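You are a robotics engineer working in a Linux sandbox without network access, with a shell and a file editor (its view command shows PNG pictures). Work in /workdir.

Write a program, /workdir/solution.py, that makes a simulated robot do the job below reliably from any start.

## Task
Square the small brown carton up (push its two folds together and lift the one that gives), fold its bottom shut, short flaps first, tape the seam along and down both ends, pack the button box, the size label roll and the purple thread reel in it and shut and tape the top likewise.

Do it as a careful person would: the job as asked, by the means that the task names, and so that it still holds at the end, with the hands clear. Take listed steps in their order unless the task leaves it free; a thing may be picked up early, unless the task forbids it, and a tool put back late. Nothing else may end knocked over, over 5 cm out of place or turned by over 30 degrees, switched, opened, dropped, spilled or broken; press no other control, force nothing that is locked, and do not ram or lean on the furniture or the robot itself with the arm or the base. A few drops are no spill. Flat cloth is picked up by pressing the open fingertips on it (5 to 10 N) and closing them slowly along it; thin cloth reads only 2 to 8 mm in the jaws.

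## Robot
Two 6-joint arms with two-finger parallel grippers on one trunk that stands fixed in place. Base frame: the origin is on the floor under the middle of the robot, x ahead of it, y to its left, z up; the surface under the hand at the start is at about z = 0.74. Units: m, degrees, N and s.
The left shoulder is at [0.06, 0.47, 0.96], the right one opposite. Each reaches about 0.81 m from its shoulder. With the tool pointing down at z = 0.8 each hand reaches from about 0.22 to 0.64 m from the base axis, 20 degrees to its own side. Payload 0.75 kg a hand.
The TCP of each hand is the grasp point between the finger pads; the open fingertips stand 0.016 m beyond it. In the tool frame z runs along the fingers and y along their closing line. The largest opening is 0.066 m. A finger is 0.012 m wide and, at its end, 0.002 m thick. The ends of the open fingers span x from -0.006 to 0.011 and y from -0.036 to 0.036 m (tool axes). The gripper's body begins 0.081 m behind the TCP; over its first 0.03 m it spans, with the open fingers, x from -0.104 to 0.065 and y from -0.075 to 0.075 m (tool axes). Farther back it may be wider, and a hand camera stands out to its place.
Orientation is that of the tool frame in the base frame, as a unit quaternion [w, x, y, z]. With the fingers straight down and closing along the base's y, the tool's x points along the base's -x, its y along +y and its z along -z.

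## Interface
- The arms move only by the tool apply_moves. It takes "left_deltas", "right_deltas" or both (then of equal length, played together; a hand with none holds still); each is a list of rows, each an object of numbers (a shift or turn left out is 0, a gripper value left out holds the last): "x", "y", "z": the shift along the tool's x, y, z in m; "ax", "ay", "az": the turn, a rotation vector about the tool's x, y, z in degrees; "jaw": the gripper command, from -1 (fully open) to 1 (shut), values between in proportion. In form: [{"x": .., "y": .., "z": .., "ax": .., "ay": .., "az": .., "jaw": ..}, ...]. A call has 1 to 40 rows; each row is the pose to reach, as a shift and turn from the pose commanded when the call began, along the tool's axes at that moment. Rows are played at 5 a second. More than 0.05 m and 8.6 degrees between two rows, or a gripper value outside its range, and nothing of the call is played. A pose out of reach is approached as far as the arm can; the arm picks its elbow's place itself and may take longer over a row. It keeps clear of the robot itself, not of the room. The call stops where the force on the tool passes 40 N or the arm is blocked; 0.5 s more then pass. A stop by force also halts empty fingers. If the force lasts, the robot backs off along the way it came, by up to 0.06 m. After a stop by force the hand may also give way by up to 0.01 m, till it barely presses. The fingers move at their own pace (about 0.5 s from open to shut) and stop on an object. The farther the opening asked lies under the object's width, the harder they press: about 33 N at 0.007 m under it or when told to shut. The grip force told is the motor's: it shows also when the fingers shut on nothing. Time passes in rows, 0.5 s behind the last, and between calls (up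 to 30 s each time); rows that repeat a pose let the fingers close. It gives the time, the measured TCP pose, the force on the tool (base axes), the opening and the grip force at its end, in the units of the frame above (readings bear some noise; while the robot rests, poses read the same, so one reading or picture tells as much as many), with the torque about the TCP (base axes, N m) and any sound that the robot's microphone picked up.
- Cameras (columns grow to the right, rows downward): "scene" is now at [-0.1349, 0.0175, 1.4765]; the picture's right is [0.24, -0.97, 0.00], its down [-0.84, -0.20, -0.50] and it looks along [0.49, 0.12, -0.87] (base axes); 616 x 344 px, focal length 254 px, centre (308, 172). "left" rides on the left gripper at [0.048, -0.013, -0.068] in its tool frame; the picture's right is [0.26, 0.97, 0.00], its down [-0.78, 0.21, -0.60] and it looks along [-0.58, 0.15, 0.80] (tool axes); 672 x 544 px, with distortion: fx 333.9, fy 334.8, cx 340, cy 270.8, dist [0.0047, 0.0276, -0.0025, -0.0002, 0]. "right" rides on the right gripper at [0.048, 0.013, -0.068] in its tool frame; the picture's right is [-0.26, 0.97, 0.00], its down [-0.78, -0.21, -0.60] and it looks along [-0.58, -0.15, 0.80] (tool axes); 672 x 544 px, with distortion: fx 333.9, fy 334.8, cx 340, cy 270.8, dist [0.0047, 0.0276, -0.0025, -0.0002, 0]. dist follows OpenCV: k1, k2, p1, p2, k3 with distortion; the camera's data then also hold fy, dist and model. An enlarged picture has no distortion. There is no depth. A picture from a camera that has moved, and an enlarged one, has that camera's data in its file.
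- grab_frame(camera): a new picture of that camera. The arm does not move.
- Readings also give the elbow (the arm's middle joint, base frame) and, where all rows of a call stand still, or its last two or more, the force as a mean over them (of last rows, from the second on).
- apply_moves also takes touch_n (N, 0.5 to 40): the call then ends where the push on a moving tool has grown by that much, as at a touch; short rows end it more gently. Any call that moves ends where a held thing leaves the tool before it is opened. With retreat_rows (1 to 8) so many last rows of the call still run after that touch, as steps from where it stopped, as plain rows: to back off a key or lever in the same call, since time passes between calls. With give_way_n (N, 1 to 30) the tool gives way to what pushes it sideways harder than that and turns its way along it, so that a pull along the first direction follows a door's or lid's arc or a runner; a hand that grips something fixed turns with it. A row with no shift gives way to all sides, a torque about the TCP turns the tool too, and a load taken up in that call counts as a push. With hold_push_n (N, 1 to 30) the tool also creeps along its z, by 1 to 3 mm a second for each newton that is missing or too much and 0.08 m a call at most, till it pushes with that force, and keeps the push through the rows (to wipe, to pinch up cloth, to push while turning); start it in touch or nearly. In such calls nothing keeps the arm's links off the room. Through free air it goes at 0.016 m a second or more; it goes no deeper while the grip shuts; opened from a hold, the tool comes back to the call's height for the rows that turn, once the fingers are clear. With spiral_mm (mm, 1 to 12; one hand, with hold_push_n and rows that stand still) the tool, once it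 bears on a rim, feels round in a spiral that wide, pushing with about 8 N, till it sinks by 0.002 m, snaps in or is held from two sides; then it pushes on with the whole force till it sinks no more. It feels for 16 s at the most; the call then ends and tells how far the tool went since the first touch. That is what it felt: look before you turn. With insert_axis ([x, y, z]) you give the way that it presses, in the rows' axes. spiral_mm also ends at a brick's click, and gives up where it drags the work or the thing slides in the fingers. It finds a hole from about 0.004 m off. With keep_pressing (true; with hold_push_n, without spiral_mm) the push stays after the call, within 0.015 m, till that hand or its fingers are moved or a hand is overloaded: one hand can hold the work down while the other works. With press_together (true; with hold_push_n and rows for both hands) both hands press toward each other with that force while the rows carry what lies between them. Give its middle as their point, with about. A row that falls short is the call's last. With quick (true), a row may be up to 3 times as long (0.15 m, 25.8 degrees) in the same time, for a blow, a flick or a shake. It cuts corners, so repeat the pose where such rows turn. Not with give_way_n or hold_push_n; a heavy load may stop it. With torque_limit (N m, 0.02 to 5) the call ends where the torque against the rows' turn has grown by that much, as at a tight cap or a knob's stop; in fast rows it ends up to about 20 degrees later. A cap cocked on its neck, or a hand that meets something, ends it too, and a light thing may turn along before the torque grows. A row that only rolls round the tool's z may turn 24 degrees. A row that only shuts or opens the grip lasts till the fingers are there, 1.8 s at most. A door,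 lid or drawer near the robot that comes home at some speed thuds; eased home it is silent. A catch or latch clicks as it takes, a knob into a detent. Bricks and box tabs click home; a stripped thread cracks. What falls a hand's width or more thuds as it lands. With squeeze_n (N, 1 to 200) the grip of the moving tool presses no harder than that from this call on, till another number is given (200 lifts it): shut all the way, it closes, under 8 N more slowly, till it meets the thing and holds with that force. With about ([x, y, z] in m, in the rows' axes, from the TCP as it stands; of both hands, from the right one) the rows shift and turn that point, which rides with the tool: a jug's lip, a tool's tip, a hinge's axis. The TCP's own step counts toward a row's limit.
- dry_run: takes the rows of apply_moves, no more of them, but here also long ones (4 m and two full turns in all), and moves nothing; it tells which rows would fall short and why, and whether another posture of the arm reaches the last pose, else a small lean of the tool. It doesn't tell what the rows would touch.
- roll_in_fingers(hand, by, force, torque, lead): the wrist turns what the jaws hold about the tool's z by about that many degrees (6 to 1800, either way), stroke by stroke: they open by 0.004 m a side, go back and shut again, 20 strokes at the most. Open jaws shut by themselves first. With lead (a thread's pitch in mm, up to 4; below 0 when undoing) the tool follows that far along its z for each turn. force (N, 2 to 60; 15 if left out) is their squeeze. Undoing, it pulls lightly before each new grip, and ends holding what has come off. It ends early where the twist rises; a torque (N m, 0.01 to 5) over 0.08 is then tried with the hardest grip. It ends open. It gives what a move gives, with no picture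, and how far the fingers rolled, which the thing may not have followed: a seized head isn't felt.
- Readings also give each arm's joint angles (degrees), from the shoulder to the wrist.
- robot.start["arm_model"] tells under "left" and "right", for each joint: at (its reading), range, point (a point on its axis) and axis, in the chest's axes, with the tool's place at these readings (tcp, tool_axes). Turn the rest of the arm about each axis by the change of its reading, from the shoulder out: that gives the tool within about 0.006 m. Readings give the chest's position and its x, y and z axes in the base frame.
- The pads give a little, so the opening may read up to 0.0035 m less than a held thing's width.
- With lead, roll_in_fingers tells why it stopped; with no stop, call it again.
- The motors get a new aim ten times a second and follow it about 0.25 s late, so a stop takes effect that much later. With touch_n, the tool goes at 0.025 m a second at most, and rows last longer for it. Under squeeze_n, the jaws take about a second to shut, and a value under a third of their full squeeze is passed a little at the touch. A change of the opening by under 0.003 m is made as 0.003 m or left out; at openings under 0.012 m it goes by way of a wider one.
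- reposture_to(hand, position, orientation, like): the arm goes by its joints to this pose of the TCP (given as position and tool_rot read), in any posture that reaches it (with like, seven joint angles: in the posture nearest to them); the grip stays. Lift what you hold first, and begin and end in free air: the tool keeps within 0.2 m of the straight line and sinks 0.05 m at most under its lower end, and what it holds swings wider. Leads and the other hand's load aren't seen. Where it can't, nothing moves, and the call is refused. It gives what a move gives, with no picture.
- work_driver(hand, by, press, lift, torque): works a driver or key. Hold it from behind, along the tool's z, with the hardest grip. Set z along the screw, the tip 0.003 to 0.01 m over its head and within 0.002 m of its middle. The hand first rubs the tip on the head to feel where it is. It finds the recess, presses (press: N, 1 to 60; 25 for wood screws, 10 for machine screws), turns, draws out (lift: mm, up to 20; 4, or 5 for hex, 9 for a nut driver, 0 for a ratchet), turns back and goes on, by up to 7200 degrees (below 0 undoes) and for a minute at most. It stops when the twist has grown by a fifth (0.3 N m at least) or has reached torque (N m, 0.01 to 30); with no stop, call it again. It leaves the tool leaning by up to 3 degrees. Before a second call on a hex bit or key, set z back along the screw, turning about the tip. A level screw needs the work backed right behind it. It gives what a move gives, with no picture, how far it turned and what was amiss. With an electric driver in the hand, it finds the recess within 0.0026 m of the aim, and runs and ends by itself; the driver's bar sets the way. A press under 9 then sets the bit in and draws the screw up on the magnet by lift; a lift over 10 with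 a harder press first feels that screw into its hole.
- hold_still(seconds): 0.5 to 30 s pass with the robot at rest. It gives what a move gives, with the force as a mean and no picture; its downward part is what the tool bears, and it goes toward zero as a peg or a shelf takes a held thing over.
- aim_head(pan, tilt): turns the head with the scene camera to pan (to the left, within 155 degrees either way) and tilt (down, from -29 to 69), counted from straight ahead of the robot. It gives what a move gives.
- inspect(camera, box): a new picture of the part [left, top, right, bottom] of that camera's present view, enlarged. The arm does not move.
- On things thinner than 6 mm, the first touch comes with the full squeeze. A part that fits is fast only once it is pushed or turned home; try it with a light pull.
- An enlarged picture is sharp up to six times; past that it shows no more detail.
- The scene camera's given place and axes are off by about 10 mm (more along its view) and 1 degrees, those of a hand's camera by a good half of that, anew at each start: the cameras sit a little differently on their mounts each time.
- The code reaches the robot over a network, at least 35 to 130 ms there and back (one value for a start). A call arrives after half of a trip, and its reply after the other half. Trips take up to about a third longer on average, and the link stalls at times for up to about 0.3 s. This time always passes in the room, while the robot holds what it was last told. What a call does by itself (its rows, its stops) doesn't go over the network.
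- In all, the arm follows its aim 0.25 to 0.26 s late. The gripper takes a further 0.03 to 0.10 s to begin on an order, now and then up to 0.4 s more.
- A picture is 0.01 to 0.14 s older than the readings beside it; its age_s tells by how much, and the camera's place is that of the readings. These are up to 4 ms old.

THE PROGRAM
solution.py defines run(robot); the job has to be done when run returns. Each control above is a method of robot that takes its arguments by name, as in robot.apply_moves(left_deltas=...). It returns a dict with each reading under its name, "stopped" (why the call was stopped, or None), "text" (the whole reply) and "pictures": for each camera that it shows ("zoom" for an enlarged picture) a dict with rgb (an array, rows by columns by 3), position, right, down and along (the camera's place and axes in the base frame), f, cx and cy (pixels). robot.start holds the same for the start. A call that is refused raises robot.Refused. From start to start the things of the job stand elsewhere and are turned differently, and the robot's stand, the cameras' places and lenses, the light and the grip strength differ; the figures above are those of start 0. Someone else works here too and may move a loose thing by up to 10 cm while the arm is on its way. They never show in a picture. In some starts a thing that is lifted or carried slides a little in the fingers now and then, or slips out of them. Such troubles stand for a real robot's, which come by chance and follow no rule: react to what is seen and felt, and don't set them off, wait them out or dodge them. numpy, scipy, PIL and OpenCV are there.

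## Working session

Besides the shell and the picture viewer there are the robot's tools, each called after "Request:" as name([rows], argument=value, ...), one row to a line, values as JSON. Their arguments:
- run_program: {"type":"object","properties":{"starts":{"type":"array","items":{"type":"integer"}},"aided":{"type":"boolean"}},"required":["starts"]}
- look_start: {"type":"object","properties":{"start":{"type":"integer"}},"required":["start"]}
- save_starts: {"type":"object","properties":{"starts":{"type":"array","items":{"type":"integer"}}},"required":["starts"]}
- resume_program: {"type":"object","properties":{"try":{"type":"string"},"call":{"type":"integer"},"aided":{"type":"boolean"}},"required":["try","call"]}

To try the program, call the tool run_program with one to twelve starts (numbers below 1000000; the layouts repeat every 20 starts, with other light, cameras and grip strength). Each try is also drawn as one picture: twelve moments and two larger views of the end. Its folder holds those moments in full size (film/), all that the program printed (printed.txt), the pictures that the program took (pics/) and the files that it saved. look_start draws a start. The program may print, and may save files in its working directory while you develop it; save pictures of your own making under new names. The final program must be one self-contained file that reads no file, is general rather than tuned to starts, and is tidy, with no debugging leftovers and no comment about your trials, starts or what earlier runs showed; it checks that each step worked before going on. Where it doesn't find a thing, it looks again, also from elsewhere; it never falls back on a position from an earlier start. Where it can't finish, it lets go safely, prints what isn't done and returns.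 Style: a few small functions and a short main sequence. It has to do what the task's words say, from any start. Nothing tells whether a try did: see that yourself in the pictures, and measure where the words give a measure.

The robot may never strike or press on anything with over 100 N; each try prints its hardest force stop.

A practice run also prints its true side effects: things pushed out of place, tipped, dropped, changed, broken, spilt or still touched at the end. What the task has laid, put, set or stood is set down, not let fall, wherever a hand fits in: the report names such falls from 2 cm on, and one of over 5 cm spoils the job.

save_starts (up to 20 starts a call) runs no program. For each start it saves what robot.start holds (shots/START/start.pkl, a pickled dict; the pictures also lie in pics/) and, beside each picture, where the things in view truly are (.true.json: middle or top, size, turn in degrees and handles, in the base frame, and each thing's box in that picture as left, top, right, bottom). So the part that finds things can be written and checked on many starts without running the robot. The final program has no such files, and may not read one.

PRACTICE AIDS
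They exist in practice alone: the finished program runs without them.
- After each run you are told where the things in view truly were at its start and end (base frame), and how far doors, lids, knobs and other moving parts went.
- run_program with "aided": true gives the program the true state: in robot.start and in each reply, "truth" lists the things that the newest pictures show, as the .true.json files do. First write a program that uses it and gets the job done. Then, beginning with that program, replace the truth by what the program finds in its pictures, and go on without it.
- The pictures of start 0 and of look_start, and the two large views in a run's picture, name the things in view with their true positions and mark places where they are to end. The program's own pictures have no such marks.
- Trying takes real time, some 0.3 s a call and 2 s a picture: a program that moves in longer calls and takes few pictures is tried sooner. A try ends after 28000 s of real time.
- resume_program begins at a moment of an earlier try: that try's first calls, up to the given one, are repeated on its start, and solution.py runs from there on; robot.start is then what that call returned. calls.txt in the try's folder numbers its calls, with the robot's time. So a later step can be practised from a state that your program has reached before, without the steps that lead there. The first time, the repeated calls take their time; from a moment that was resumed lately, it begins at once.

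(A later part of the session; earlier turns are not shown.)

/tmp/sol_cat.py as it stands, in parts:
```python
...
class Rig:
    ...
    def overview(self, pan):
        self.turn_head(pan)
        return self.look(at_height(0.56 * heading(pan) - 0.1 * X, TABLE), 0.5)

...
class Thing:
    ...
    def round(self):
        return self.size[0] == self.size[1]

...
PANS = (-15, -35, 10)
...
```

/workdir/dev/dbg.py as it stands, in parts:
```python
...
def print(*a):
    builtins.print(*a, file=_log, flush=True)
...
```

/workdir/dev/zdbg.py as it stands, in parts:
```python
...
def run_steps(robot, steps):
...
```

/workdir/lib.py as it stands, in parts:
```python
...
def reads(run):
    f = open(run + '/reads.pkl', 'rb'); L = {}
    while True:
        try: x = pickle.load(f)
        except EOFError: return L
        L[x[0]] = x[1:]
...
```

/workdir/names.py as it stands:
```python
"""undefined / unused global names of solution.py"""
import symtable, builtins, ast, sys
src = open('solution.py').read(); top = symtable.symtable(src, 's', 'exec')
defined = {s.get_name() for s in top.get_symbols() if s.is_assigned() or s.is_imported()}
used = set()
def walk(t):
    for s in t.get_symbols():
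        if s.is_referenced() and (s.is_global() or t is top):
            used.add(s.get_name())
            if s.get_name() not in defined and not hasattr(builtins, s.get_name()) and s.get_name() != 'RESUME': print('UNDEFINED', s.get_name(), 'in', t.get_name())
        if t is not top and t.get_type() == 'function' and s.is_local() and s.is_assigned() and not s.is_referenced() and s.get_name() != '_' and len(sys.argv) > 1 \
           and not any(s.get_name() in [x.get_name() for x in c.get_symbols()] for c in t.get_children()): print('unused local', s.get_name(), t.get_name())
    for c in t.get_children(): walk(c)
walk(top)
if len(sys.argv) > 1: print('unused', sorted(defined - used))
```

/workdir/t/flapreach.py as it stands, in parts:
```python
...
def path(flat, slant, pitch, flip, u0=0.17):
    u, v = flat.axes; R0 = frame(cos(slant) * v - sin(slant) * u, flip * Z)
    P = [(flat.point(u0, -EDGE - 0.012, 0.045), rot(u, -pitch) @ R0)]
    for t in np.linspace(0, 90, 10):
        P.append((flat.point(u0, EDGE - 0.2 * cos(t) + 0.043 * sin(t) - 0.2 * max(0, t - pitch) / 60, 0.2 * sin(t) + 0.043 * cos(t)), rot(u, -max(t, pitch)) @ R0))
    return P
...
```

```bash
cd /workdir && cat src/d_square.py
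```

```text
# ---------------------------------------------------------------- squaring up

SEAM_YAW = -33
WALL_MIDDLE = RIM_ON_FLAPS - HEIGHT / 2
PINCH_DEPTH = 0.036


def pin(flat, height):
    """The left hand's pose just short of the ledge by which the lower board sticks out."""
    v = flat.axes[1]
    return flat.point(0.108, -EDGE - 0.008, height), rot(v, -28) @ frame(sin(27) * v - cos(27) * Z, v)


def flat_place(rig, flat, spare=0.0):
    """The nearest place where the flat carton lies clear of the deck and the gun and in both hands' reach."""
    y = np.clip(flat.fold[1], max(-0.075, rig.gun.middle[1] + 0.473), 0.16)
    least_x = 0.41 - rig.left.deck_room(*pin(Flat(np.array([0.41, y, TABLE]), -90), 0.01))
    least_x += np.clip(rig.back - EDGE - least_x, 0.009, 0.018) + spare
    return Flat(np.array([np.clip(flat.point(0.16)[0], least_x, 0.48), y, TABLE]), -90)


def drag(rig, ways, press):
    """Leads something under pressed fingertips along the easiest way, (arm, [first pose, last pose]); it turns only as it slides."""
    arm, ((start, R), (end, turned)) = max(ways, key=lambda way: min(8, way[0].margin(way[1])))
    rig.travel({arm: (start + 0.055 * Z, R, OPEN)})
    arm.move(start)
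    rig.settle(arm)
    pressed = arm.feel() - press
    detour = (start + end) / 2 - max(0, 0.04 - norm(end - start) / 2) * Y
    arm.follow([(at_height(start, pressed),), (at_height(detour, pressed), turned), (at_height(end, pressed),)], step=0.005, turn=1.5)
    for _ in range(2):
        arm.shift((end - arm.where()) * [1, 1, 0], step=0.003)
    arm.move(at_height(arm.where(), start[2] + 0.015), step=0.005)
    rig.park(arm)


def drag_into_reach(rig, spare):
    """Drags the flat carton to where both hands can get at it."""
    for attempt in range(5):
        flat = see_flat(rig)
        goal = flat_place(rig, flat, spare)
        near = norm(goal.point(0.16) - flat.point(0.16)) < 0.012 + 0.003 * attempt and abs(goal.yaw - flat.yaw) < 5 + 2 * attempt
        room, meant = (rig.left.deck_room(*pin(place, 0.01)) for place in (flat, goal))
        if near and room > min(meant, 0.018 + spare) - 0.006 - 0.002 * attempt:
            return
        drag(rig, [(arm, [(f.point(along, 0, 0.025), aim(f.yaw + 90, 90)) for f in (flat, goal)])
                   for along in (0.155, 0.2, 0.11) for arm in (rig.right, rig.left)], 0.012 + 0.003 * attempt)
    raise Failed('the carton could not be brought into reach')


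def lifter(flat, lower_tip, pitch, jaw=OPEN):
    """The right hand with its lower fingertip at a point, set to lift the carton's right fold."""
    (u, v), slant = flat.axes, np.interp(flat.fold[1], [-0.02, 0.11], [30, 10])
    R = rot(v, -pitch) @ frame(sin(slant) * v - cos(slant) * u, Z)
    return lower_tip + jaw / 2 * R[:, 1], R, jaw


def lifter_arc(flat, angles):
    """The right hand's way round the crease between the two lower walls."""
    radii, pitches = np.interp(angles, [0, 60], [0.115, 0.106]), np.interp(angles, [15, 40], [38, 30])
    return [lifter(flat, flat.point(LENGTH + r * cos(a), -0.07, r * sin(a)), pitch) for a, r, pitch in zip(angles, radii, pitches)]


def pin_ledge(arm, v, height):
    """Sets the fingertips on the ledge, from a height over the table, and presses; tells whether they got there."""
    start, R = arm.p, arm.R
    ledge = at_height(start, arm.feel() + height)
    arm.move(ledge + 0.016 * Z - 0.003 * v, R, step=0.005)
    arm.creep([ledge + ahead * v + up * Z for ahead, up in ((-0.002, 0.009), (0, 0.004), (0.003, 0.001), (0.006, 0), (0.01, 0), (0.014, -0.001))])
    if arm.where()[2] > ledge[2] + 0.005:
        return False
    arm.follow([(arm.p + 0.004 * v - 0.008 * Z,), (arm.p + 0.008 * v - 0.024 * Z,)], step=0.002)
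    return True


def lift_fold(rig, flat, pin_height):
    """The left hand pins the lower board by the ledge that sticks out; the right pushes its fold in and up."""
    left, right, (u, v) = rig.left, rig.right, flat.axes
    (ledge, R), beside = pin(flat, 0.02), lifter(flat, flat.point(LENGTH + WIDTH + 0.008, -0.07, 0.02), 38)
    ready = {left: (ledge, R, SHUT), right: beside}
    rig.travel({arm: (p + 0.1 * Z + 0.02 * v, R, jaw) for arm, (p, R, jaw) in ready.items()})
    rig.move({arm: [pose] for arm, pose in ready.items()}, step=0.02)
    rig.settle(left, right)
    floor = replace(flat, fold=flat.fold + (right.feel() - beside[0][2] + 0.02) * Z)
    opened = False
    if pin_ledge(left, v, pin_height):
        right.follow(lifter_arc(floor, [0]), step=0.004)
        rig.move({right: lifter_arc(floor, np.linspace(2, 48, 24)), left: [(left.p + k * v,) for k in np.linspace(0, 0.012, 24)]})
        opened = see_lifted(rig, flat).opening > 35
        right.follow(lifter_arc(floor, np.linspace(48, 12, 14)))
    right.shift(0.05 * u + 0.015 * Z, step=0.01)
    left.follow([(left.p + 0.024 * Z - 0.016 * v,), (left.p + 0.04 * Z - 0.03 * v,), (left.p + 0.13 * Z - 0.03 * v,)], step=0.006)
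    rig.park(left, right)
    return opened


def stands(rig, expected):
    """Whether the carton is seen to stand where it was put."""
    flat, rig.carton = rig.carton, expected
    with suppress(Failed):
        box = see_box(rig, 'angle')
        if norm(box.middle - expected.middle) < 0.05 and box.angle < 45:
            return True
    rig.carton = flat
    return False


def tipping_path(flat):
    """The right hand's way under the upper long flap and up with it, while the jaws close."""
    (u, v), slant = flat.axes, np.interp(flat.fold[1], [0.05, 0.16], [5, 20])
    level, height = frame(cos(slant) * v - sin(slant) * u, -Z), WIDTH * sin(flat.opening) + 1.5 * BOARD
    steep, R = (rot(u, -pitch) @ level for pitch in (52, 38))
    lower_tip = flat.point(0.165, -EDGE - 0.008, height - 0.022)
    path = [(lower_tip - OPEN / 2 * steep[:, 1] + up * Z, steep, OPEN) for up in (0.09, 0.03, 0)]
    for tilt, jaw in zip(np.linspace(0, 38, 12), np.linspace(OPEN, SHUT, 12)):
        path.append((flat.point(0.165, EDGE) + rot(u, -tilt) @ (height * Z - (2 * EDGE - PINCH_DEPTH) * v), R, jaw))
    return path


def stand_up(rig, flat):
    """Takes the opened carton by its upper long flap and stands it on its top flaps."""
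    arm, path = rig.right, tipping_path(flat)
    fold = np.array([min(0.45, rig.back - 0.145), min(flat.fold[1] - 0.02, max(rig.gun.middle[1] + 0.37, -0.04)), TABLE])
    box = Box(fold - 0.157 * Y, -97, flat.opening)
    p = box.wall(0, 1)[0] - 0.052 * box.axes[0] + (FLAP - PINCH_DEPTH) * Z
    R = rot(Z, box.yaw - flat.yaw) @ rot(flat.axes[0], -52) @ path[-1][1]
    rig.travel({arm: path[0]})
    arm.move(*path[1], step=0.015)
    rig.settle(arm, within=0.003)
    arm.follow(path[2:], step=0.007)
    arm.grip(SHUT)
    arm.follow([(arm.p + 0.045 * Z,), (p + 0.025 * Z, R)], step=0.012, turn=4)
    rig.settle(arm, within=0.003)
    arm.move(p - 0.002 * Z, step=0.003)
    arm.grip(0.04)
    arm.shift(-0.06 * R[:, 2], step=0.01)
    rig.park(arm)
    return stands(rig, box)


def open_and_stand(rig):
    for attempt, pin_height in enumerate((0.0065, 0.0055, 0.0075, 0.0045, 0.0065, 0.0055)):
        drag_into_reach(rig, min(0.004 * attempt, 0.012))
        if lift_fold(rig, rig.carton, pin_height) and stand_up(rig, see_lifted(rig, rig.carton)):
            return
    raise Failed('the carton would not open')


def overbend(rig, box, angle):
    """Pushes the two folds together, with the flanks of the shut fingers, till the walls stand at an angle."""
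    arms, folds = (rig.left, rig.right), [at_height(box.corner(k, k), WALL_MIDDLE) for k in (-1, 1)]
    line = unit(folds[1] - folds[0])
    flanks = {arm: np.array([0, -0.012 * arm.side, -0.025]) for arm in arms}

    def push(by, share=0.5, **options):
        rig.move({rig.left: [(rig.left.p + share * by * line,)], rig.right: [(rig.right.p - (1 - share) * by * line,)]}, **options)

    def excess():
        diagonal = norm(LENGTH * X + WIDTH * heading(angle)) + BOARD
        return norm(rig.left.where(flanks[rig.left]) - rig.right.where(flanks[rig.right])) - diagonal

    turns = {rig.left: aim(yaw_of(line) + 52, 25), rig.right: aim(yaw_of(line) + 138, 30)}
    rig.travel({arm: (fold - turns[arm] @ flanks[arm] - 0.025 * arm.side * line + 0.13 * Z, turns[arm], SHUT)
                for arm, fold in zip(arms, folds)})
    rig.move({arm: [(arm.p - 0.13 * Z,)] for arm in arms}, step=0.02)
    rig.settle(*arms)
    push(0.05, step=0.004)
    push(excess(), share=0.15, step=0.004)
    for _ in range(3):
        push(np.clip(excess(), 0, 0.02), step=0.002)
    rig.wait(30)
    rig.carton = Box(at_height(sum(arm.where(flanks[arm]) for arm in arms) / 2, TABLE), yaw_of(line) - 37)
    push(-0.14, step=0.004)
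    rig.park(*arms, clear=1.0)


def square_up(rig):
    angle = 128
    for _ in range(4):
        box = see_box(rig, 'angle')
        if box.angle > 86:
            return
        overbend(rig, box, angle)
        angle += 3
    raise Failed('the carton would not stay square')


def carrying_paths(box, middle, turn):
    """The ways in which a hand that pinches one of the upright flaps can shift and turn the carton."""
    stages = [replace(box, middle=box.middle + k * (middle - box.middle), yaw=box.yaw + k * turn) for k in np.linspace(0, 1, 9)]
    upright = [(0, 1), (0, -1)] + [(1, 0), (-1, 0)] * (not any(box.short_flaps))
    for side, flip, lean in product(upright, (1, -1), (0, -25, 25)):
        walls = [stage.wall(*side) for stage in stages]
        yield [(hinge + 0.03 * Z, rot(inward, lean) @ frame(-Z, flip * inward)) for hinge, inward in walls]


def work_spot(rig):
    """Where the carton is folded and taped: in the left hand's reach, off the leaflet, and beside the goods if may be."""
    x = np.clip(rig.back - 0.19, 0.34, 0.41)
    beside_goods = min([thing.middle[1] - 0.17 for thing in rig.goods], default=0)
    return np.array([x, np.clip(beside_goods, 0.7 * x - 0.408, -0.11), TABLE])


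def set_in_place(rig):
    """Turns the carton, by an upright flap, so that its seam runs as the tape gun needs it."""
    arm, spot, lead = rig.right, rig.spot, 0
    for attempt in range(5):
        box = see_box(rig, 'angle')
        turn = wrap(SEAM_YAW - box.yaw, 180)
        if norm(spot - box.middle) < 0.013 + 0.003 * attempt and abs(turn) < 4 + attempt and abs(box.angle - WALL_ANGLE[box.rim]) < 10:
            rig.carton = replace(box, yaw=SEAM_YAW - turn, angle=WALL_ANGLE[box.rim])
            return
        lead += turn * (attempt > 0 and abs(turn) < 10)
        turn += lead
        turns = [turn] + [turn - 180 * np.sign(turn)] * int(abs(turn) > 70)
        turn, path = max(((t, path) for t in turns for path in carrying_paths(box, spot, t)),
                         key=lambda way: min(arm.margin(way[1]), 25) + 40 * -way[1][0][1][2, 2])
        (p, R), end = path[0], path[-1][0]
        rig.travel({arm: (p + 0.08 * Z, R, 0.05)})
        arm.move(p, step=0.012)
        rig.settle(arm)
        arm.grip(SHUT)
        arm.follow([(p + 0.014 * Z, R) for p, R in path] + [(end,)], step=0.015, turn=4)
        arm.grip(0.045)
        arm.shift(0.07 * Z, step=0.015)
        rig.carton = replace(box, middle=spot, yaw=box.yaw + turn, angle=WALL_ANGLE[box.rim])
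        rig.park(arm)
    raise Failed('the carton could not be turned')


def carry(rig, box, way, flip=0):
    """Clasps two opposite corners with the open jaws, rolled by flip, and leads the carton through (middle, turn, roll)."""
    arms, (u, v) = (rig.left, rig.right), box.axes
    axis, half_diagonal = unit(u - v), (box.corner(1, -1) - box.corner(-1, 1)) / 2

    def poses(gap, middle, turn=0.0, roll=0.0):
        M, pitch = rot(Z, turn) @ rot(axis, roll), 37 * cos(roll)
        return {arm: (middle + arm.side * M @ ((0.033 - 0.006 * abs(sin(pitch))) * axis - half_diagonal - gap * unit(half_diagonal)),
                      M @ aim(yaw_of(arm.side * axis), pitch) @ rot(Z, flip), OPEN) for arm in arms}

    def go(gap, stages, step):
        rig.move({arm: [poses(gap, *stage)[arm] for stage in stages] for arm in arms}, step=step)

    rig.travel(poses(0.04, way[0][0] + 0.14 * Z))
    go(0.04, way[:1], 0.015)
    rig.settle(*arms)
    go(-0.014, way[:1], 0.004)
    go(-0.014, way[1:], 0.007)
    go(0.035, way[-1:], 0.005)
    rig.park(*arms)


def bring_back(rig):
    """Carries the folded carton back to its place if it has strayed."""
    for attempt in range(3):
        box = see_box(rig, 'long_flaps')
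        turn = wrap(SEAM_YAW - box.yaw, 180)
        box = rig.carton = replace(box, yaw=SEAM_YAW - turn)
        if norm(box.middle - rig.spot) < 0.025 + 0.005 * attempt and abs(turn) < 8 + 2 * attempt:
            return
        start, end = (at_height(p, box.rim - HEIGHT / 2) for p in (box.middle, rig.spot))
        carry(rig, box, [(start,), (start + 0.015 * Z,), (end + 0.015 * Z, turn), (end - 0.003 * Z, turn)])
        rig.carton = replace(box, middle=rig.spot, yaw=SEAM_YAW)
    raise Failed('the carton could not be put straight')


def turn_over(rig):
    box, aloft = see_box(rig), np.array([0.42, -0.12, 0.95])
    start, end = at_height(box.middle, WALL_MIDDLE - 0.018), at_height(box.middle, RIM_ON_BOTTOM - HEIGHT / 2 + 0.018)
    turn = -41 - box.yaw
    carry(rig, box, [(start,), (start + 0.09 * Z,), *((aloft, turn, roll) for roll in np.linspace(0, 180, 38)),
                     (end + 0.09 * Z, turn, 180), (end - 0.004 * Z, turn, 180)], flip=180)
    rig.carton = Box(box.middle, box.yaw + turn - 90, WALL_ANGLE[RIM_ON_BOTTOM], RIM_ON_BOTTOM)
```

```bash
cd /workdir && cat > /tmp/q.py <<'E'
import sys; sys.path.insert(0,'/workdir')
from lib import *
import os,re
G={}
for run in sorted(glob.glob('runs/0[6-9]*')):
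    if not os.path.exists(run+'/reads.pkl'): continue
    try: R=reads(run)
    except Exception: continue
    k=[n for n in R if n>10]
    if not k: continue
    G[int(run.split('start')[1].split('_')[0])]=np.array([180,143,98])/R[k[0]][4]
for s,g in sorted(G.items(), key=lambda kv:kv[1][0]): print(s,g.round().astype(int).tolist(),end='; ')
E
python3 /tmp/q.py; cat dev/zdbg.py | head -120; cat dev/x2.py; cat build.sh
```

```text
24 [137, 110, 76]; 13 [139, 111, 81]; 44 [139, 111, 77]; 26 [140, 107, 72]; 0 [143, 119, 83]; 21 [144, 120, 86]; 2 [148, 108, 68]; 33 [152, 123, 84]; 27 [154, 123, 85]; 23 [155, 127, 90]; 41 [156, 125, 86]; 93 [156, 120, 77]; 53 [156, 122, 82]; 12 [159, 115, 75]; 72 [159, 131, 91]; 7 [160, 130, 91]; 56 [160, 124, 81]; 58 [160, 123, 83]; 67 [163, 135, 93]; 48 [164, 129, 87]; 52 [165, 133, 87]; 54 [166, 130, 87]; 3 [166, 136, 96]; 47 [166, 129, 84]; 73 [167, 124, 75]; 55 [168, 129, 88]; 39 [168, 138, 97]; 38 [169, 132, 92]; 9 [169, 129, 84]; 51 [169, 141, 96]; 40 [169, 133, 90]; 35 [171, 139, 97]; 5 [171, 119, 75]; 17 [173, 134, 90]; 32 [175, 140, 94]; 28 [176, 126, 78]; 10 [178, 139, 93]; 45 [179, 146, 101]; 59 [179, 136, 88]; 1 [181, 148, 105]; 30 [182, 142, 90]; 25 [183, 144, 101]; 43 [184, 152, 105]; 36 [184, 146, 100]; 42 [185, 151, 101]; 6 [186, 149, 102]; 31 [186, 147, 98]; 65 [191, 153, 106]; 22 [197, 157, 106]; 37 [197, 160, 111]; 34 [204, 158, 103]; 29 [209, 168, 116]; 113 [220, 164, 107]; 
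# ================= debug layer
import builtins, pickle, base64, zlib, os, traceback, time
np.set_printoptions(suppress=True, linewidth=200, precision=3)
_log = open('log.txt', 'w'); _rd = open('reads.pkl', 'wb'); _T = {}; G = [None]
def log(*a): builtins.print(*a, file=_log, flush=True)
def mm(v): return '(' + ' '.join('%d' % round(1000 * x) for x in v) + ')'
_call = Rig.call
def _logged(self, name, **kw):
    try: r = _call(self, name, **kw)
    except self.robot.Refused as e:
        log('  REFUSED', name, str(e)[:200]); raise
    self.n = getattr(self, 'n', 0) + 1
    new = {t['name'].replace('small brown carton', 'c').strip(): t for t in (r.get('truth') or [])}; _T.update(new)
    pickle.dump((self.n, dict({k: v for k, v in r.items() if k not in ('pictures', 'arm_model')}, sent=(self.left.sent, self.right.sent)), dict(_T), name, self.camera_error, self.colour_gain, self.left.offsets.copy(), self.right.offsets.copy()), _rd); _rd.flush()
    if r.get('heard') and set(r['heard'].split(', ')) != {'rip'}: log('  #%d heard' % self.n, r['heard'])
    if r.get('stopped') and 'touch_n' not in kw: log('  #%d STOP' % self.n, str(r['stopped'])[:120])
    if 'out of reach' in r.get('text', ''): log('  #%d SHORT' % self.n, [l for l in r['text'].split('\n') if 'out of reach' in l][0][:200])
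    return r
Rig.call = _logged
def show(tag, *arms):
    rig = G[0]; s = '#%d %s' % (rig.n, tag)
    for a in arms:
        s += ' |%s %s e%s F%s w%.1f' % (a.name[0].upper(), mm(a.where()), mm(a.where() - a.p), mm(np.array(a.reading('ft_force')) / 1000), 1000 * a.reading('width'))
    log(s)
def tr():
    c = _T.get('c')
    if not c: return
    s = 'true %s yaw %s tilt %s z %s;' % (mm(c['centre']), c['yaw'], c['tilt'], c['foot_top_z'])
    s += ' '.join('%s=%s' % (''.join(w[0] if w not in ('back', 'bottom') else w[:2] for w in k.split()[1:]), v['now']) for k, v in sorted(_T.items()) if 'now' in v and k.startswith('c ') and abs(v['now']) > 0.5)
    log('    ', s)
def true_box():
    c = np.array(_T['c']['centre']); b = np.array(_T['c back wall']['centre'])
    return (c + b) / 2, _T['c']['yaw'], _T['c left wall']['now']
def snap(point=None, half=0.28):
    rig = G[0]; c = rig.carton
    rig.look(point if point is not None else (c.point(0.16, 0, 0.04) if isinstance(c, Flat) else c.point(0)), half); tr()
def checkpoint(rig, k):
    d = {key: v for key, v in vars(rig).items() if key not in ('robot', 'last', 'left', 'right')}
    d['scene'] = dict(rig.scene, rgb=np.zeros((344, 616, 3), np.uint8))
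    def plain(v):
        if isinstance(v, list): return [plain(x) for x in v]
        return ('@', type(v).__name__, {a: plain(b) for a, b in vars(v).items()}) if hasattr(v, '__dataclass_fields__') else v
    arms = [{key: v for key, v in vars(a).items() if key != 'rig'} for a in (rig.left, rig.right)]
    blob = base64.b64encode(zlib.compress(pickle.dumps(({key: plain(v) for key, v in d.items()}, arms, dict(_T))))).decode()
    with open('ck.txt', 'a') as f: f.write('%s %d %s\n' % (k, rig.n, blob))
def begin(robot):
    robot.start.setdefault('pictures', {}).setdefault('scene', None)
    rig = G[0] = Rig(robot); rig.n = 0
    if 'RESUME' not in globals(): return rig, 0
    d, arms, T = pickle.loads(zlib.decompress(base64.b64decode(RESUME[1]))); _T.update(T)
    def rich(v):
        if isinstance(v, list): return [rich(x) for x in v]
        if isinstance(v, tuple) and len(v) == 3 and isinstance(v[0], str) and v[0] == '@':
            o = object.__new__(globals()[v[1]]); vars(o).update({a: rich(b) for a, b in v[2].items()}); return o
        return v
    vars(rig).update({k: rich(v) for k, v in d.items()})
    for a, s in zip((rig.left, rig.right), arms): vars(a).update(s)
    return rig, RESUME[0]
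def run_steps(robot, steps):
    rig, first = begin(robot)
    try:
        for k, step in enumerate(steps):
            if k < first: continue
            checkpoint(rig, k); log('== %d %s #%d t=%.0f' % (k, step.__name__, rig.n, rig.last['clock']))
            step(rig); tr()
        checkpoint(rig, len(steps)); log('== end #%d t=%.0f' % (rig.n, rig.last['clock']))
    except Exception:
        e = sys.exc_info(); log('FAILED', repr(e[1]), ' < '.join('%s:%d' % (f.name, f.lineno) for f in traceback.extract_tb(e[2])[::-1][:5])); tr()
    rig.wait(0.5)
def watch(name, after):
    f = globals()[name]
    def g(*a, **k):
        r = f(*a, **k); after(r, *a, **k); return r
    g.__name__ = name; globals()[name] = g
def _flat(r, *a, **k):
    if 'c' in _T: log('    Flat', mm(r.point(0.095)[:2]), 'yaw %.1f' % r.yaw, 'err', mm((r.point(0.095) - _T['c']['centre'])[:2]), '%.1f' % (r.yaw - _T['c']['yaw']))
watch('see_flat', _flat)
watch('fit_calibration', lambda r, rig, *a: log('    cal', r.count(rig.left), r.count(rig.right), mm(rig.camera_error[:3]), np.degrees(rig.camera_error[3:]).round(1), 'L', rig.left.offsets.round(1), 'R', rig.right.offsets.round(1)) if a[1] < 0.02 else 0)
_N = {'the thread reel': 'purple thread reel', 'the label roll': 'size label roll', 'the button box': 'button box', 'the tape gun': 'red tape gun'}
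def _thing(r, rig, th):
    t = _T.get(_N[th.name])
    log('    %s %s %.0f' % (th.name, mm(th.middle[:2]), th.yaw), 'err ' + mm((th.middle - (t['handles'][0] if 'handles' in t else t['centre']))[:2]) if t else '')
watch('locate', _thing)
import sys
_tf = open('trace.txt', 'w')
def truth_line():
    c = _T.get('c')
    if not c: return ''
    s = '%s y%.0f t%.0f z%s ' % (mm(c['centre']), c['yaw'], c['tilt'], mm(c['foot_top_z']))
    return s + ' '.join('%s=%.0f' % (''.join(w[0] if w not in ('back', 'bottom') else w[:2] for w in k.split()[1:]), v['now']) for k, v in sorted(_T.items()) if 'now' in v and k.startswith('c ') and abs(v['now']) > 2 and 'back wall' not in k and 'right wall' not in k)
_call2 = Rig.call
def _traced(self, name, **kw):
    r = _call2(self, name, **kw)
    f = sys._getframe(1); names = []
    while f and f.f_code.co_name != 'run_steps':
        if f.f_code.co_name not in ('g', '<lambda>', '<genexpr>', '<listcomp>', 'move', 'follow', 'shift'): names.append('%s%d' % (f.f_code.co_name[:9], f.f_lineno) if len(names) else f.f_code.co_name[:9] + str(f.f_lineno))
        f = f.f_back
    s = '#%d t%.0f %s' % (self.n, self.last['clock'], '<'.join(names[:2]))
    for a in (self.left, self.right):
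        if a.name + '_deltas' in kw: s += ' |%s %s e%s F%s w%.0f' % (a.name[0].upper(), mm(a.where()), mm(a.where() - a.p), mm(np.array(a.reading('ft_force')) / 1000), 1000 * a.reading('width'))
    g = [t for t in (r.get('truth') or []) if t['name'] == 'red tape gun']
    if g and len(self.right.hull) > len(HAND_HULL) and 'right_deltas' in kw and 'c back wall' in _T and g[0]['centre'][2] > 0.85:
        g = g[0]; m, yaw, _ = true_box(); m[2] = _T['c']['foot_top_z'][1]; grip = getattr(self, 'grip', None) or GUN_GRIP
        if isinstance(self.carton, Box): m[2] = self.carton.rim
        loc = lambda P: mm((P - m) @ rot(Z, wrap(yaw + 33, 180) - 33)); Gm = self.right.measured()[1] @ grip[1].T
        h = np.array(g['handles'][0]); e = unit(np.array(g['centre']) - h); w = unit(Gm[:, 2] - e * (e @ Gm[:, 2])); A = cos(10.9) * e - sin(10.9) * np.cross(w, e)
        s += ' ROLLER est%s true%s' % (loc(self.right.where(in_hand(ROLLER, grip))), loc(h + 0.2345 * A - 0.031 * np.cross(w, A)))
    t = truth_line()
    if t != getattr(_traced, 'old', ''): s += ' || ' + t; _traced.old = t
    if r.get('heard'): s += ' HEARD ' + str(r['heard'])
    if r.get('stopped'): s += ' STOP ' + ('touch' if 'touch_n' in kw else str(r['stopped'])[:90])
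    builtins.print(s, file=_tf, flush=True)
    return r
Rig.call = _traced
def _box(r, *a, **k):
    if 'c back wall' in _T:
        c, yaw, ang = true_box()
        log('    box #%d' % G[0].n, mm(r.middle[:2]), 'yaw %.1f angle %.1f flaps %s' % (r.yaw, r.angle, np.round(r.long_flaps)), 'err', mm((r.middle - c)[:2]), '%.1f' % wrap(r.yaw - yaw, 180), 'true angle', ang)
watch('see_box', _box)
def look(rig):
    snap(half=0.22)
    box, arm = rig.carton, rig.right
    rig.travel({arm: (at_height(box.middle + 0.235 * heading(-66), 0.86), aim(100, 80), OPEN)})
    pic = rig.call('grab_frame', camera='right')['pictures']['right']
    cv2.imwrite('far.png', np.asarray(pic['rgb'])[:, :, ::-1])
    rig.park(arm)
TEST = [s for _, s in STEPS] + [look]
def run(robot): run_steps(robot, TEST)
#!/bin/bash
# ./build.sh dev/xN.py [run:step]  -> solution.py with the debug layer;  ./build.sh -> final
cd /workdir; cat src/*.py > solution.py
[ -z "$1" ] && { python3 names.py all; exit; }
cat dev/zdbg.py $1 >> solution.py; python3 names.py
if [ -n "$2" ]; then d=$(ls -d runs/${2%%:*}* | head -1); l=$(grep "^${2##*:} " $d/ck.txt | tail -1); set -- $l; echo "RESUME = ($1, '$3')" >> solution.py; echo "resume $(basename $d) call $2"; fi
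```

```bash
cd /workdir && cat > dev/x4.py <<'E'
def pans(rig):
    for pan in PANS[1:]: rig.overview(pan)
TEST = [survey, calibrate, find_everything, pans]
def run(robot): run_steps(robot, TEST)
E
./build.sh dev/x4.py | tail -3
```

```text
(no output)
```

Request:
run_program(starts=[113,100,101,102,103,104,105,106,107,108,109,110], aided=true)

```text
start 113: the program ran to its end; ended at 56 s after 53 calls; force stops 0; side effects: none; picture: runs/098_start113/film.png
truly, at the start (base frame, m): small brown carton middle [0.361, -0.241, 0.742], turned -73.0 degrees; button box middle [0.572, 0.003, 0.756], turned -18.0 degrees; small brown carton inside top [0.321, -0.253, 0.808], turned -73.0 degrees; size label roll middle [0.294, -0.04, 0.755], turned -21.0 degrees; purple thread reel middle [0.391, -0.043, 0.769], turned -178.0 degrees; green thumb knob middle [0.349, 0.11, 0.757], turned -90.0 degrees; blue thumb knob middle [0.401, 0.11, 0.757], turned -90.0 degrees; small brown carton back wall middle [0.4, -0.365, 0.75], turned to 178.0 degrees (shut 90.0, open 0.0); tension spring middle [0.349, 0.16, 0.757], turned -90.0 degrees; small brown carton left wall middle [0.353, -0.212, 0.748], turned to 2.0 degrees (shut 90.0, open 0.0); small brown carton back top flap middle [0.478, -0.341, 0.75], turned to 0.0 degrees (shut 90.0, open 0.0); small brown carton back bottom flap middle [0.322, -0.389, 0.75], turned to 0.0 degrees (shut 90.0, open 0.0); yellow thumb knob middle [0.453, 0.11, 0.757], turned -90.0 degrees; small brown carton left bottom flap middle [0.279, -0.235, 0.748], turned to 0.0 degrees (shut 90.0, open 0.0); small brown carton left top flap middle [0.427, -0.189, 0.748], turned to 0.0 degrees (shut 90.0, open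 0.0); spring peg board middle [0.427, 0.135, 0.747], turned -90.0 degrees
truly, at the end (base frame, m): small brown carton middle [0.361, -0.241, 0.742], turned -73.0 degrees; button box middle [0.572, 0.003, 0.756], turned -18.0 degrees; small brown carton inside top [0.321, -0.253, 0.808], turned -73.0 degrees; size label roll middle [0.294, -0.04, 0.755], turned -21.0 degrees; purple thread reel middle [0.391, -0.043, 0.769], turned -178.0 degrees; eyelet bar middle [0.362, 0.34, 0.75], turned -88.0 degrees; red tape gun middle [0.404, -0.568, 0.769], turned 10.0 degrees; small brown carton right bottom flap middle [0.335, -0.417, 0.744], turned to -0.0 degrees (shut 90.0, open 0.0); small brown carton back bottom flap middle [0.322, -0.389, 0.75], turned to 0.0 degrees (shut 90.0, open 0.0); tension spring middle [0.349, 0.16, 0.757], turned -90.0 degrees; small brown carton right wall middle [0.409, -0.394, 0.744], turned to 2.0 degrees (shut 90.0, open 0.0); small brown carton back wall middle [0.4, -0.365, 0.75], turned to 178.0 degrees (shut 90.0, open 0.0); tension spring middle [0.401, 0.16, 0.757], turned -90.0 degrees; disc peg board middle [0.427, 0.545, 0.753], turned -90.0 degrees; green thumb knob middle [0.349, 0.11, 0.757], turned -90.0 degrees; tension spring middle [0.453, 0.16, 0.757], turned -90.0 degrees
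truly, parts that move: small brown carton back wall turns from 90 (shut) to 0 (open) degrees: 178 at the start, 178 to 178 on the way, 178 at the end; small brown carton left wall turns from 90 (shut) to 0 (open) degrees: 2 at the start, 2 to 2 on the way, 2 at the end; small brown carton back top flap turns from 90 (shut) to 0 (open) degrees: 0 at the start, 0 to 0 on the way, 0 at the end; small brown carton back bottom flap turns from 90 (shut) to 0 (open) degrees: 0 at the start, 0 to 0 on the way, 0 at the end; small brown carton left bottom flap turns from 90 (shut) to 0 (open) degrees: 0 at the start, 0 to 0 on the way, 0 at the end; small brown carton left top flap turns from 90 (shut) to 0 (open) degrees: 0 at the start, 0 to 0 on the way, 0 at the end; small brown carton front bottom flap turns from 90 (shut) to 0 (open) degrees: 0 at the start, 0 to 0 on the way, 0 at the end; small brown carton front top flap turns from 90 (shut) to 0 (open) degrees: 0 at the start, 0 to 0 on the way, 0 at the end

start 100: the program ran to its end; ended at 57 s after 54 calls; force stops 0; side effects: none; picture: runs/098_start100/film.png
truly, at the start (base frame, m): small brown carton middle [0.434, -0.114, 0.742], turned -102.0 degrees; button box middle [0.364, 0.104, 0.756], turned 82.0 degrees; small brown carton inside top [0.392, -0.105, 0.808], turned -102.0 degrees; size label roll middle [0.465, 0.052, 0.755], turned 161.0 degrees; purple thread reel middle [0.444, 0.179, 0.769], turned -99.0 degrees; small brown carton back bottom flap middle [0.326, -0.223, 0.75], turned to 0.0 degrees (shut 90.0, open 0.0); small brown carton back wall middle [0.406, -0.24, 0.75], turned to 178.0 degrees (shut 90.0, open 0.0); green thumb knob middle [0.399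, 0.26, 0.757], turned -90.0 degrees; small brown carton back top flap middle [0.485, -0.258, 0.75], turned to 0.0 degrees (shut 90.0, open 0.0); small brown carton front bottom flap middle [0.354, -0.096, 0.742], turned to 0.0 degrees (shut 90.0, open 0.0); blue thumb knob middle [0.451, 0.26, 0.757], turned -90.0 degrees; small brown carton left bottom flap middle [0.364, -0.068, 0.748], turned to 0.0 degrees (shut 90.0, open 0.0); small brown carton left wall middle [0.44, -0.084, 0.748], turned to 2.0 degrees (shut 90.0, open 0.0); tension spring middle [0.399, 0.31, 0.757], turned -90.0 degrees; small brown carton front top flap middle [0.513, -0.131, 0.742], turned to 0.0 degrees (shut 90.0, open 0.0); small brown carton left top flap middle [0.516, -0.101, 0.748], turned to 0.0 degrees (shut 90.0, open 0.0)
truly, at the end (base frame, m): small brown carton middle [0.434, -0.114, 0.742], turned -102.0 degrees; button box middle [0.364, 0.104, 0.756], turned 82.0 degrees; small brown carton inside top [0.392, -0.105, 0.808], turned -102.0 degrees; size label roll middle [0.465, 0.052, 0.755], turned 161.0 degrees; purple thread reel middle [0.444, 0.179, 0.769], turned -99.0 degrees; tension spring middle [0.399, 0.31, 0.757], turned -90.0 degrees; green thumb knob middle [0.399, 0.26, 0.757], turned -90.0 degrees; tension spring middle [0.451, 0.31, 0.757], turned -90.0 degrees; eyelet bar middle [0.412, 0.49, 0.75], turned -88.0 degrees; blue thumb knob middle [0.451, 0.26, 0.757], turned -90.0 degrees; yellow t-shirt middle [0.486, -0.657, 0.763], its own corners (two of the hem, then the upper outer ends) [[0.397, -0.677, 0.742], [0.467, -0.736, 0.755], [0.541, -0.745, 0.751], [0.451, -0.556, 0.741]], the middle of its top edge [0.593, -0.69, 0.754], 24% lying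 open; tension spring middle [0.503, 0.31, 0.757], turned -90.0 degrees; spring peg board middle [0.477, 0.285, 0.747], turned -90.0 degrees; red tape gun middle [0.489, -0.436, 0.769], turned -6.0 degrees; yellow thumb knob middle [0.503, 0.26, 0.757], turned -90.0 degrees; tension spring middle [0.555, 0.31, 0.757], turned -90.0 degrees
truly, parts that move: small brown carton back bottom flap turns from 90 (shut) to 0 (open) degrees: 0 at the start, 0 to 0 on the way, 0 at the end; small brown carton back wall turns from 90 (shut) to 0 (open) degrees: 178 at the start, 178 to 178 on the way, 178 at the end; small brown carton back top flap turns from 90 (shut) to 0 (open) degrees: 0 at the start, 0 to 0 on the way, 0 at the end; small brown carton front bottom flap turns from 90 (shut) to 0 (open) degrees: 0 at the start, 0 to 0 on the way, 0 at the end; small brown carton left bottom flap turns from 90 (shut) to 0 (open) degrees: 0 at the start, 0 to 0 on the way, 0 at the end; small brown carton left wall turns from 90 (shut) to 0 (open) degrees: 2 at the start, 2 to 2 on the way, 2 at the end; small brown carton front top flap turns from 90 (shut) to 0 (open) degrees: 0 at the start, 0 to 0 on the way, 0 at the end; small brown carton left top flap turns from 90 (shut) to 0 (open) degrees: 0 at the start, 0 to 0 on the way, 0 at the end

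start 101: the program ran to its end; ended at 61 s after 53 calls; force stops 0; side effects: none; picture: runs/098_start101/film.png
truly, at the start (base frame, m): small brown carton middle [0.378, -0.118, 0.742], turned -87.0 degrees; button box middle [0.283, 0.024, 0.756], turned 83.0 degrees; small brown carton inside top [0.336, -0.12, 0.808], turned -87.0 degrees; size label roll middle [0.378, 0.09, 0.755], turned 88.0 degrees; purple thread reel middle [0.532, 0.101, 0.769], turned 134.0 degrees; small brown carton back top flap middle [0.467, -0.243, 0.75], turned to 0.0 degrees (shut 90.0, open 0.0); small brown carton back wall middle [0.386, -0.247, 0.75], turned to 178.0 degrees (shut 90.0, open 0.0); carton leaflet middle [0.61, -0.165, 0.873], turned -89.0 degrees; red tape gun middle [0.503, -0.476, 0.769], turned 1.0 degrees; small brown carton back bottom flap middle [0.305, -0.252, 0.75], turned to 0.0 degrees (shut 90.0, open 0.0); small brown carton front top flap middle [0.46, -0.113, 0.742], turned to 0.0 degrees (shut 90.0, open 0.0); small brown carton left top flap middle [0.454, -0.083, 0.748], turned to 0.0 degrees (shut 90.0, open 0.0); small brown carton left wall middle [0.377, -0.088, 0.748], turned to 2.0 degrees (shut 90.0, open 0.0); green thumb knob middle [0.349, 0.21, 0.757], turned -90.0 degrees; small brown carton front bottom flap middle [0.297, -0.123, 0.742], turned to 0.0 degrees (shut 90.0, open 0.0); blue thumb knob middle [0.401, 0.21, 0.757], turned -90.0 degrees
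truly, at the end (base frame, m): small brown carton middle [0.378, -0.118, 0.742], turned -87.0 degrees; button box middle [0.283, 0.024, 0.756], turned 83.0 degrees; small brown carton inside top [0.336, -0.12, 0.808], turned -87.0 degrees; size label roll middle [0.378, 0.09, 0.755], turned 88.0 degrees; purple thread reel middle [0.532, 0.101, 0.769], turned 134.0 degrees; tension spring middle [0.349, 0.26, 0.757], turned -90.0 degrees; eyelet bar middle [0.362, 0.44, 0.75], turned -88.0 degrees; tension spring middle [0.401, 0.26, 0.757], turned -90.0 degrees; green thumb knob middle [0.349, 0.21, 0.757], turned -90.0 degrees; blue thumb knob middle [0.401, 0.21, 0.757], turned -90.0 degrees; tension spring middle [0.453, 0.26, 0.757], turned -90.0 degrees; spring peg board middle [0.427, 0.235, 0.747], turned -90.0 degrees; yellow t-shirt middle [0.436, -0.707, 0.763], its own corners (two of the hem, then the upper outer ends) [[0.347, -0.727, 0.742], [0.417, -0.786, 0.755], [0.491, -0.795, 0.751], [0.401, -0.606, 0.741]], the middle of its top edge [0.543, -0.74, 0.754], 24% lying open; yellow thumb knob middle [0.453, 0.21, 0.757], turned -90.0 degrees; red tape gun middle [0.503, -0.476, 0.769], turned 1.0 degrees; tension spring middle [0.505, 0.26, 0.757], turned -90.0 degrees
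truly, parts that move: small brown carton back top flap turns from 90 (shut) to 0 (open) degrees: 0 at the start, 0 to 0 on the way, 0 at the end; small brown carton back wall turns from 90 (shut) to 0 (open) degrees: 178 at the start, 178 to 178 on the way, 178 at the end; small brown carton back bottom flap turns from 90 (shut) to 0 (open) degrees: 0 at the start, 0 to 0 on the way, 0 at the end; small brown carton front top flap turns from 90 (shut) to 0 (open) degrees: 0 at the start, 0 to 0 on the way, 0 at the end; small brown carton left top flap turns from 90 (shut) to 0 (open) degrees: 0 at the start, 0 to 0 on the way, 0 at the end; small brown carton left wall turns from 90 (shut) to 0 (open) degrees: 2 at the start, 2 to 2 on the way, 2 at the end; small brown carton front bottom flap turns from 90 (shut) to 0 (open) degrees: 0 at the start, 0 to 0 on the way, 0 at the end; small brown carton left bottom flap turns from 90 (shut) to 0 (open) degrees: 0 at the start, 0 to 0 on the way, 0 at the end

start 102: the program ran to its end; ended at 59 s after 54 calls; force stops 0; side effects: none; picture: runs/098_start102/film.png
truly, at the start (base frame, m): small brown carton middle [0.354, -0.058, 0.742], turned -89.0 degrees; button box middle [0.325, 0.137, 0.756], turned -84.0 degrees; small brown carton inside top [0.312, -0.059, 0.808], turned -89.0 degrees; size label roll middle [0.445, 0.087, 0.755], turned -168.0 degrees; purple thread reel middle [0.485, 0.167, 0.769], turned -140.0 degrees; small brown carton left bottom flap middle [0.276, -0.029, 0.748], turned to 0.0 degrees (shut 90.0, open 0.0); small brown carton front bottom flap middle [0.272, -0.06, 0.742], turned to 0.0 degrees (shut 90.0, open 0.0); green thumb knob middle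 [0.349, 0.31, 0.757], turned -90.0 degrees; small brown carton back bottom flap middle [0.275, -0.189, 0.75], turned to 0.0 degrees (shut 90.0, open 0.0); small brown carton left wall middle [0.353, -0.028, 0.748], turned to 2.0 degrees (shut 90.0, open 0.0); blue thumb knob middle [0.401, 0.31, 0.757], turned -90.0 degrees; small brown carton back wall middle [0.357, -0.188, 0.75], turned to 178.0 degrees (shut 90.0, open 0.0); tension spring middle [0.349, 0.36, 0.757], turned -90.0 degrees; yellow thumb knob middle [0.453, 0.31, 0.757], turned -90.0 degrees; small brown carton left top flap middle [0.43, -0.026, 0.748], turned to 0.0 degrees (shut 90.0, open 0.0); tension spring middle [0.401, 0.36, 0.757], turned -90.0 degrees
truly, at the end (base frame, m): small brown carton middle [0.354, -0.058, 0.742], turned -89.0 degrees; button box middle [0.325, 0.137, 0.756], turned -84.0 degrees; small brown carton inside top [0.312, -0.059, 0.808], turned -89.0 degrees; size label roll middle [0.445, 0.087, 0.755], turned -168.0 degrees; purple thread reel middle [0.485, 0.167, 0.769], turned -140.0 degrees; tension spring middle [0.349, 0.36, 0.757], turned -90.0 degrees; green thumb knob middle [0.349, 0.31, 0.757], turned -90.0 degrees; tension spring middle [0.401, 0.36, 0.757], turned -90.0 degrees; blue thumb knob middle [0.401, 0.31, 0.757], turned -90.0 degrees; yellow t-shirt middle [0.436, -0.607, 0.763], its own corners (two of the hem, then the upper outer ends) [[0.347, -0.627, 0.742], [0.417, -0.686, 0.755], [0.491, -0.695, 0.751], [0.401, -0.506, 0.741]], the middle of its top edge [0.543, -0.64, 0.754], 24% lying open; spring peg board middle [0.427, 0.335, 0.747], turned -90.0 degrees; tension spring middle [0.453, 0.36, 0.757], turned -90.0 degrees;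 yellow thumb knob middle [0.453, 0.31, 0.757], turned -90.0 degrees; eyelet bar middle [0.362, 0.54, 0.75], turned -88.0 degrees; tension spring middle [0.505, 0.36, 0.757], turned -90.0 degrees; red thumb knob middle [0.505, 0.31, 0.757], turned -90.0 degrees
truly, parts that move: small brown carton left bottom flap turns from 90 (shut) to 0 (open) degrees: 0 at the start, 0 to 0 on the way, 0 at the end; small brown carton front bottom flap turns from 90 (shut) to 0 (open) degrees: 0 at the start, 0 to 0 on the way, 0 at the end; small brown carton back bottom flap turns from 90 (shut) to 0 (open) degrees: 0 at the start, 0 to 0 on the way, 0 at the end; small brown carton left wall turns from 90 (shut) to 0 (open) degrees: 2 at the start, 2 to 2 on the way, 2 at the end; small brown carton back wall turns from 90 (shut) to 0 (open) degrees: 178 at the start, 178 to 178 on the way, 178 at the end; small brown carton left top flap turns from 90 (shut) to 0 (open) degrees: 0 at the start, 0 to 0 on the way, 0 at the end; small brown carton back top flap turns from 90 (shut) to 0 (open) degrees: 0 at the start, 0 to 0 on the way, 0 at the end; small brown carton front top flap turns from 90 (shut) to 0 (open) degrees: 0 at the start, 0 to 0 on the way, 0 at the end

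start 103: the program ran to its end; ended at 56 s after 53 calls; force stops 0; side effects: none; picture: runs/098_start103/film.png
truly, at the start (base frame, m): small brown carton middle [0.347, -0.129, 0.742], turned -100.0 degrees; button box middle [0.437, 0.129, 0.756], turned 27.0 degrees; small brown carton inside top [0.306, -0.122, 0.808], turned -100.0 degrees; size label roll middle [0.311, 0.056, 0.755], turned 44.0 degrees; purple thread reel middle [0.454, 0.019, 0.769], turned 68.0 degrees; small brown carton back top flap middle [0.406, -0.271, 0.75], turned to 0.0 degrees (shut 90.0, open 0.0); small brown carton back wall middle [0.326, -0.258, 0.75], turned to 178.0 degrees (shut 90.0, open 0.0); small brown carton front top flap middle [0.428, -0.143, 0.742], turned to 0.0 degrees (shut 90.0, open 0.0); small brown carton back bottom flap middle [0.246, -0.244, 0.75], turned to 0.0 degrees (shut 90.0, open 0.0); small brown carton left top flap middle [0.429, -0.113, 0.748], turned to 0.0 degrees (shut 90.0, open 0.0); small brown carton left wall middle [0.352, -0.1, 0.748], turned to 2.0 degrees (shut 90.0, open 0.0); carton leaflet middle [0.639, -0.16, 0.873], turned -91.0 degrees; red tape gun middle [0.461, -0.48, 0.769], turned 11.0 degrees; small brown carton front bottom flap middle [0.267, -0.116, 0.742], turned to 0.0 degrees (shut 90.0, open 0.0); small brown carton left bottom flap middle [0.276, -0.087, 0.748], turned to 0.0 degrees (shut 90.0, open 0.0); green thumb knob middle [0.349, 0.21, 0.757], turned -90.0 degrees
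truly, at the end (base frame, m): small brown carton middle [0.347, -0.129, 0.742], turned -100.0 degrees; button box middle [0.437, 0.129, 0.756], turned 27.0 degrees; small brown carton inside top [0.306, -0.122, 0.808], turned -100.0 degrees; size label roll middle [0.311, 0.056, 0.755], turned 44.0 degrees; purple thread reel middle [0.454, 0.019, 0.769], turned 68.0 degrees; tension spring middle [0.349, 0.26, 0.757], turned -90.0 degrees; eyelet bar middle [0.362, 0.44, 0.75], turned -88.0 degrees; tension spring middle [0.401, 0.26, 0.757], turned -90.0 degrees; green thumb knob middle [0.349, 0.21, 0.757], turned -90.0 degrees; blue thumb knob middle [0.401, 0.21, 0.757], turned -90.0 degrees; red tape gun middle [0.461, -0.48, 0.769], turned 11.0 degrees; tension spring middle [0.453, 0.26, 0.757], turned -90.0 degrees; spring peg board middle [0.427, 0.235, 0.747], turned -90.0 degrees; yellow t-shirt middle [0.436, -0.707, 0.763], its own corners (two of the hem, then the upper outer ends) [[0.347, -0.727, 0.742], [0.417, -0.786, 0.755], [0.491, -0.795, 0.751], [0.401, -0.606, 0.741]], the middle of its top edge [0.543, -0.74, 0.754], 24% lying open; yellow thumb knob middle [0.453, 0.21, 0.757], turned -90.0 degrees; tension spring middle [0.505, 0.26, 0.757], turned -90.0 degrees
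truly, parts that move: small brown carton back top flap turns from 90 (shut) to 0 (open) degrees: 0 at the start, 0 to 0 on the way, 0 at the end; small brown carton back wall turns from 90 (shut) to 0 (open) degrees: 178 at the start, 178 to 178 on the way, 178 at the end; small brown carton front top flap turns from 90 (shut) to 0 (open) degrees: 0 at the start, 0 to 0 on the way, 0 at the end; small brown carton back bottom flap turns from 90 (shut) to 0 (open) degrees: 0 at the start, 0 to 0 on the way, 0 at the end; small brown carton left top flap turns from 90 (shut) to 0 (open) degrees: 0 at the start, 0 to 0 on the way, 0 at the end; small brown carton left wall turns from 90 (shut) to 0 (open) degrees: 2 at the start, 2 to 2 on the way, 2 at the end; small brown carton front bottom flap turns from 90 (shut) to 0 (open) degrees: 0 at the start, 0 to 0 on the way, 0 at the end; small brown carton left bottom flap turns from 90 (shut) to 0 (open) degrees: 0 at the start, 0 to 0 on the way, 0 at the end

start 104: the program ran to its end; ended at 60 s after 54 calls; force stops 0; side effects: none; picture: runs/098_start104/film.png
truly, at the start (base frame, m): small brown carton middle [0.355, -0.106, 0.742], turned -96.0 degrees; button box middle [0.285, 0.063, 0.756], turned -98.0 degrees; small brown carton inside top [0.313, -0.101, 0.808], turned -96.0 degrees; size label roll middle [0.39, 0.07, 0.755], turned 93.0 degrees; purple thread reel middle [0.518, 0.094, 0.769], turned -23.0 degrees; small brown carton back wall middle [0.342, -0.235, 0.75], turned to 178.0 degrees (shut 90.0, open 0.0); green thumb knob middle [0.349, 0.21, 0.757], turned -90.0 degrees; small brown carton back top flap middle [0.423, -0.243, 0.75], turned to 0.0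 degrees (shut 90.0, open 0.0); blue thumb knob middle [0.401, 0.21, 0.757], turned -90.0 degrees; small brown carton left wall middle [0.358, -0.076, 0.748], turned to 2.0 degrees (shut 90.0, open 0.0); small brown carton front top flap middle [0.436, -0.114, 0.742], turned to 0.0 degrees (shut 90.0, open 0.0); small brown carton left top flap middle [0.435, -0.084, 0.748], turned to 0.0 degrees (shut 90.0, open 0.0); small brown carton back bottom flap middle [0.261, -0.226, 0.75], turned to 0.0 degrees (shut 90.0, open 0.0); tension spring middle [0.349, 0.26, 0.757], turned -90.0 degrees; small brown carton front bottom flap middle [0.274, -0.097, 0.742], turned to 0.0 degrees (shut 90.0, open 0.0); yellow thumb knob middle [0.453, 0.21, 0.757], turned -90.0 degrees
truly, at the end (base frame, m): small brown carton middle [0.355, -0.106, 0.742], turned -96.0 degrees; button box middle [0.285, 0.063, 0.756], turned -98.0 degrees; small brown carton inside top [0.313, -0.101, 0.808], turned -96.0 degrees; size label roll middle [0.39, 0.07, 0.755], turned 93.0 degrees; purple thread reel middle [0.518, 0.094, 0.769], turned -23.0 degrees; tension spring middle [0.349, 0.26, 0.757], turned -90.0 degrees; eyelet bar middle [0.362, 0.44, 0.75], turned -88.0 degrees; tension spring middle [0.401, 0.26, 0.757], turned -90.0 degrees; green thumb knob middle [0.349, 0.21, 0.757], turned -90.0 degrees; red tape gun middle [0.444, -0.5, 0.769], turned -9.0 degrees; blue thumb knob middle [0.401, 0.21, 0.757], turned -90.0 degrees; tension spring middle [0.453, 0.26, 0.757], turned -90.0 degrees; spring peg board middle [0.427, 0.235, 0.747], turned -90.0 degrees; yellow t-shirt middle [0.436, -0.707, 0.763], its own corners (two of the hem, then the upper outer ends) [[0.347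, -0.727, 0.742], [0.417, -0.786, 0.755], [0.491, -0.795, 0.751], [0.401, -0.606, 0.741]], the middle of its top edge [0.543, -0.74, 0.754], 24% lying open; yellow thumb knob middle [0.453, 0.21, 0.757], turned -90.0 degrees; tension spring middle [0.505, 0.26, 0.757], turned -90.0 degrees
truly, parts that move: small brown carton back wall turns from 90 (shut) to 0 (open) degrees: 178 at the start, 178 to 178 on the way, 178 at the end; small brown carton back top flap turns from 90 (shut) to 0 (open) degrees: 0 at the start, 0 to 0 on the way, 0 at the end; small brown carton left wall turns from 90 (shut) to 0 (open) degrees: 2 at the start, 2 to 2 on the way, 2 at the end; small brown carton front top flap turns from 90 (shut) to 0 (open) degrees: 0 at the start, 0 to 0 on the way, 0 at the end; small brown carton left top flap turns from 90 (shut) to 0 (open) degrees: 0 at the start, 0 to 0 on the way, 0 at the end; small brown carton back bottom flap turns from 90 (shut) to 0 (open) degrees: 0 at the start, 0 to 0 on the way, 0 at the end; small brown carton front bottom flap turns from 90 (shut) to 0 (open) degrees: 0 at the start, 0 to 0 on the way, 0 at the end; small brown carton left bottom flap turns from 90 (shut) to 0 (open) degrees: 0 at the start, 0 to 0 on the way, 0 at the end

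start 105: the program ran to its end; ended at 58 s after 53 calls; force stops 0; side effects: none; picture: runs/098_start105/film.png
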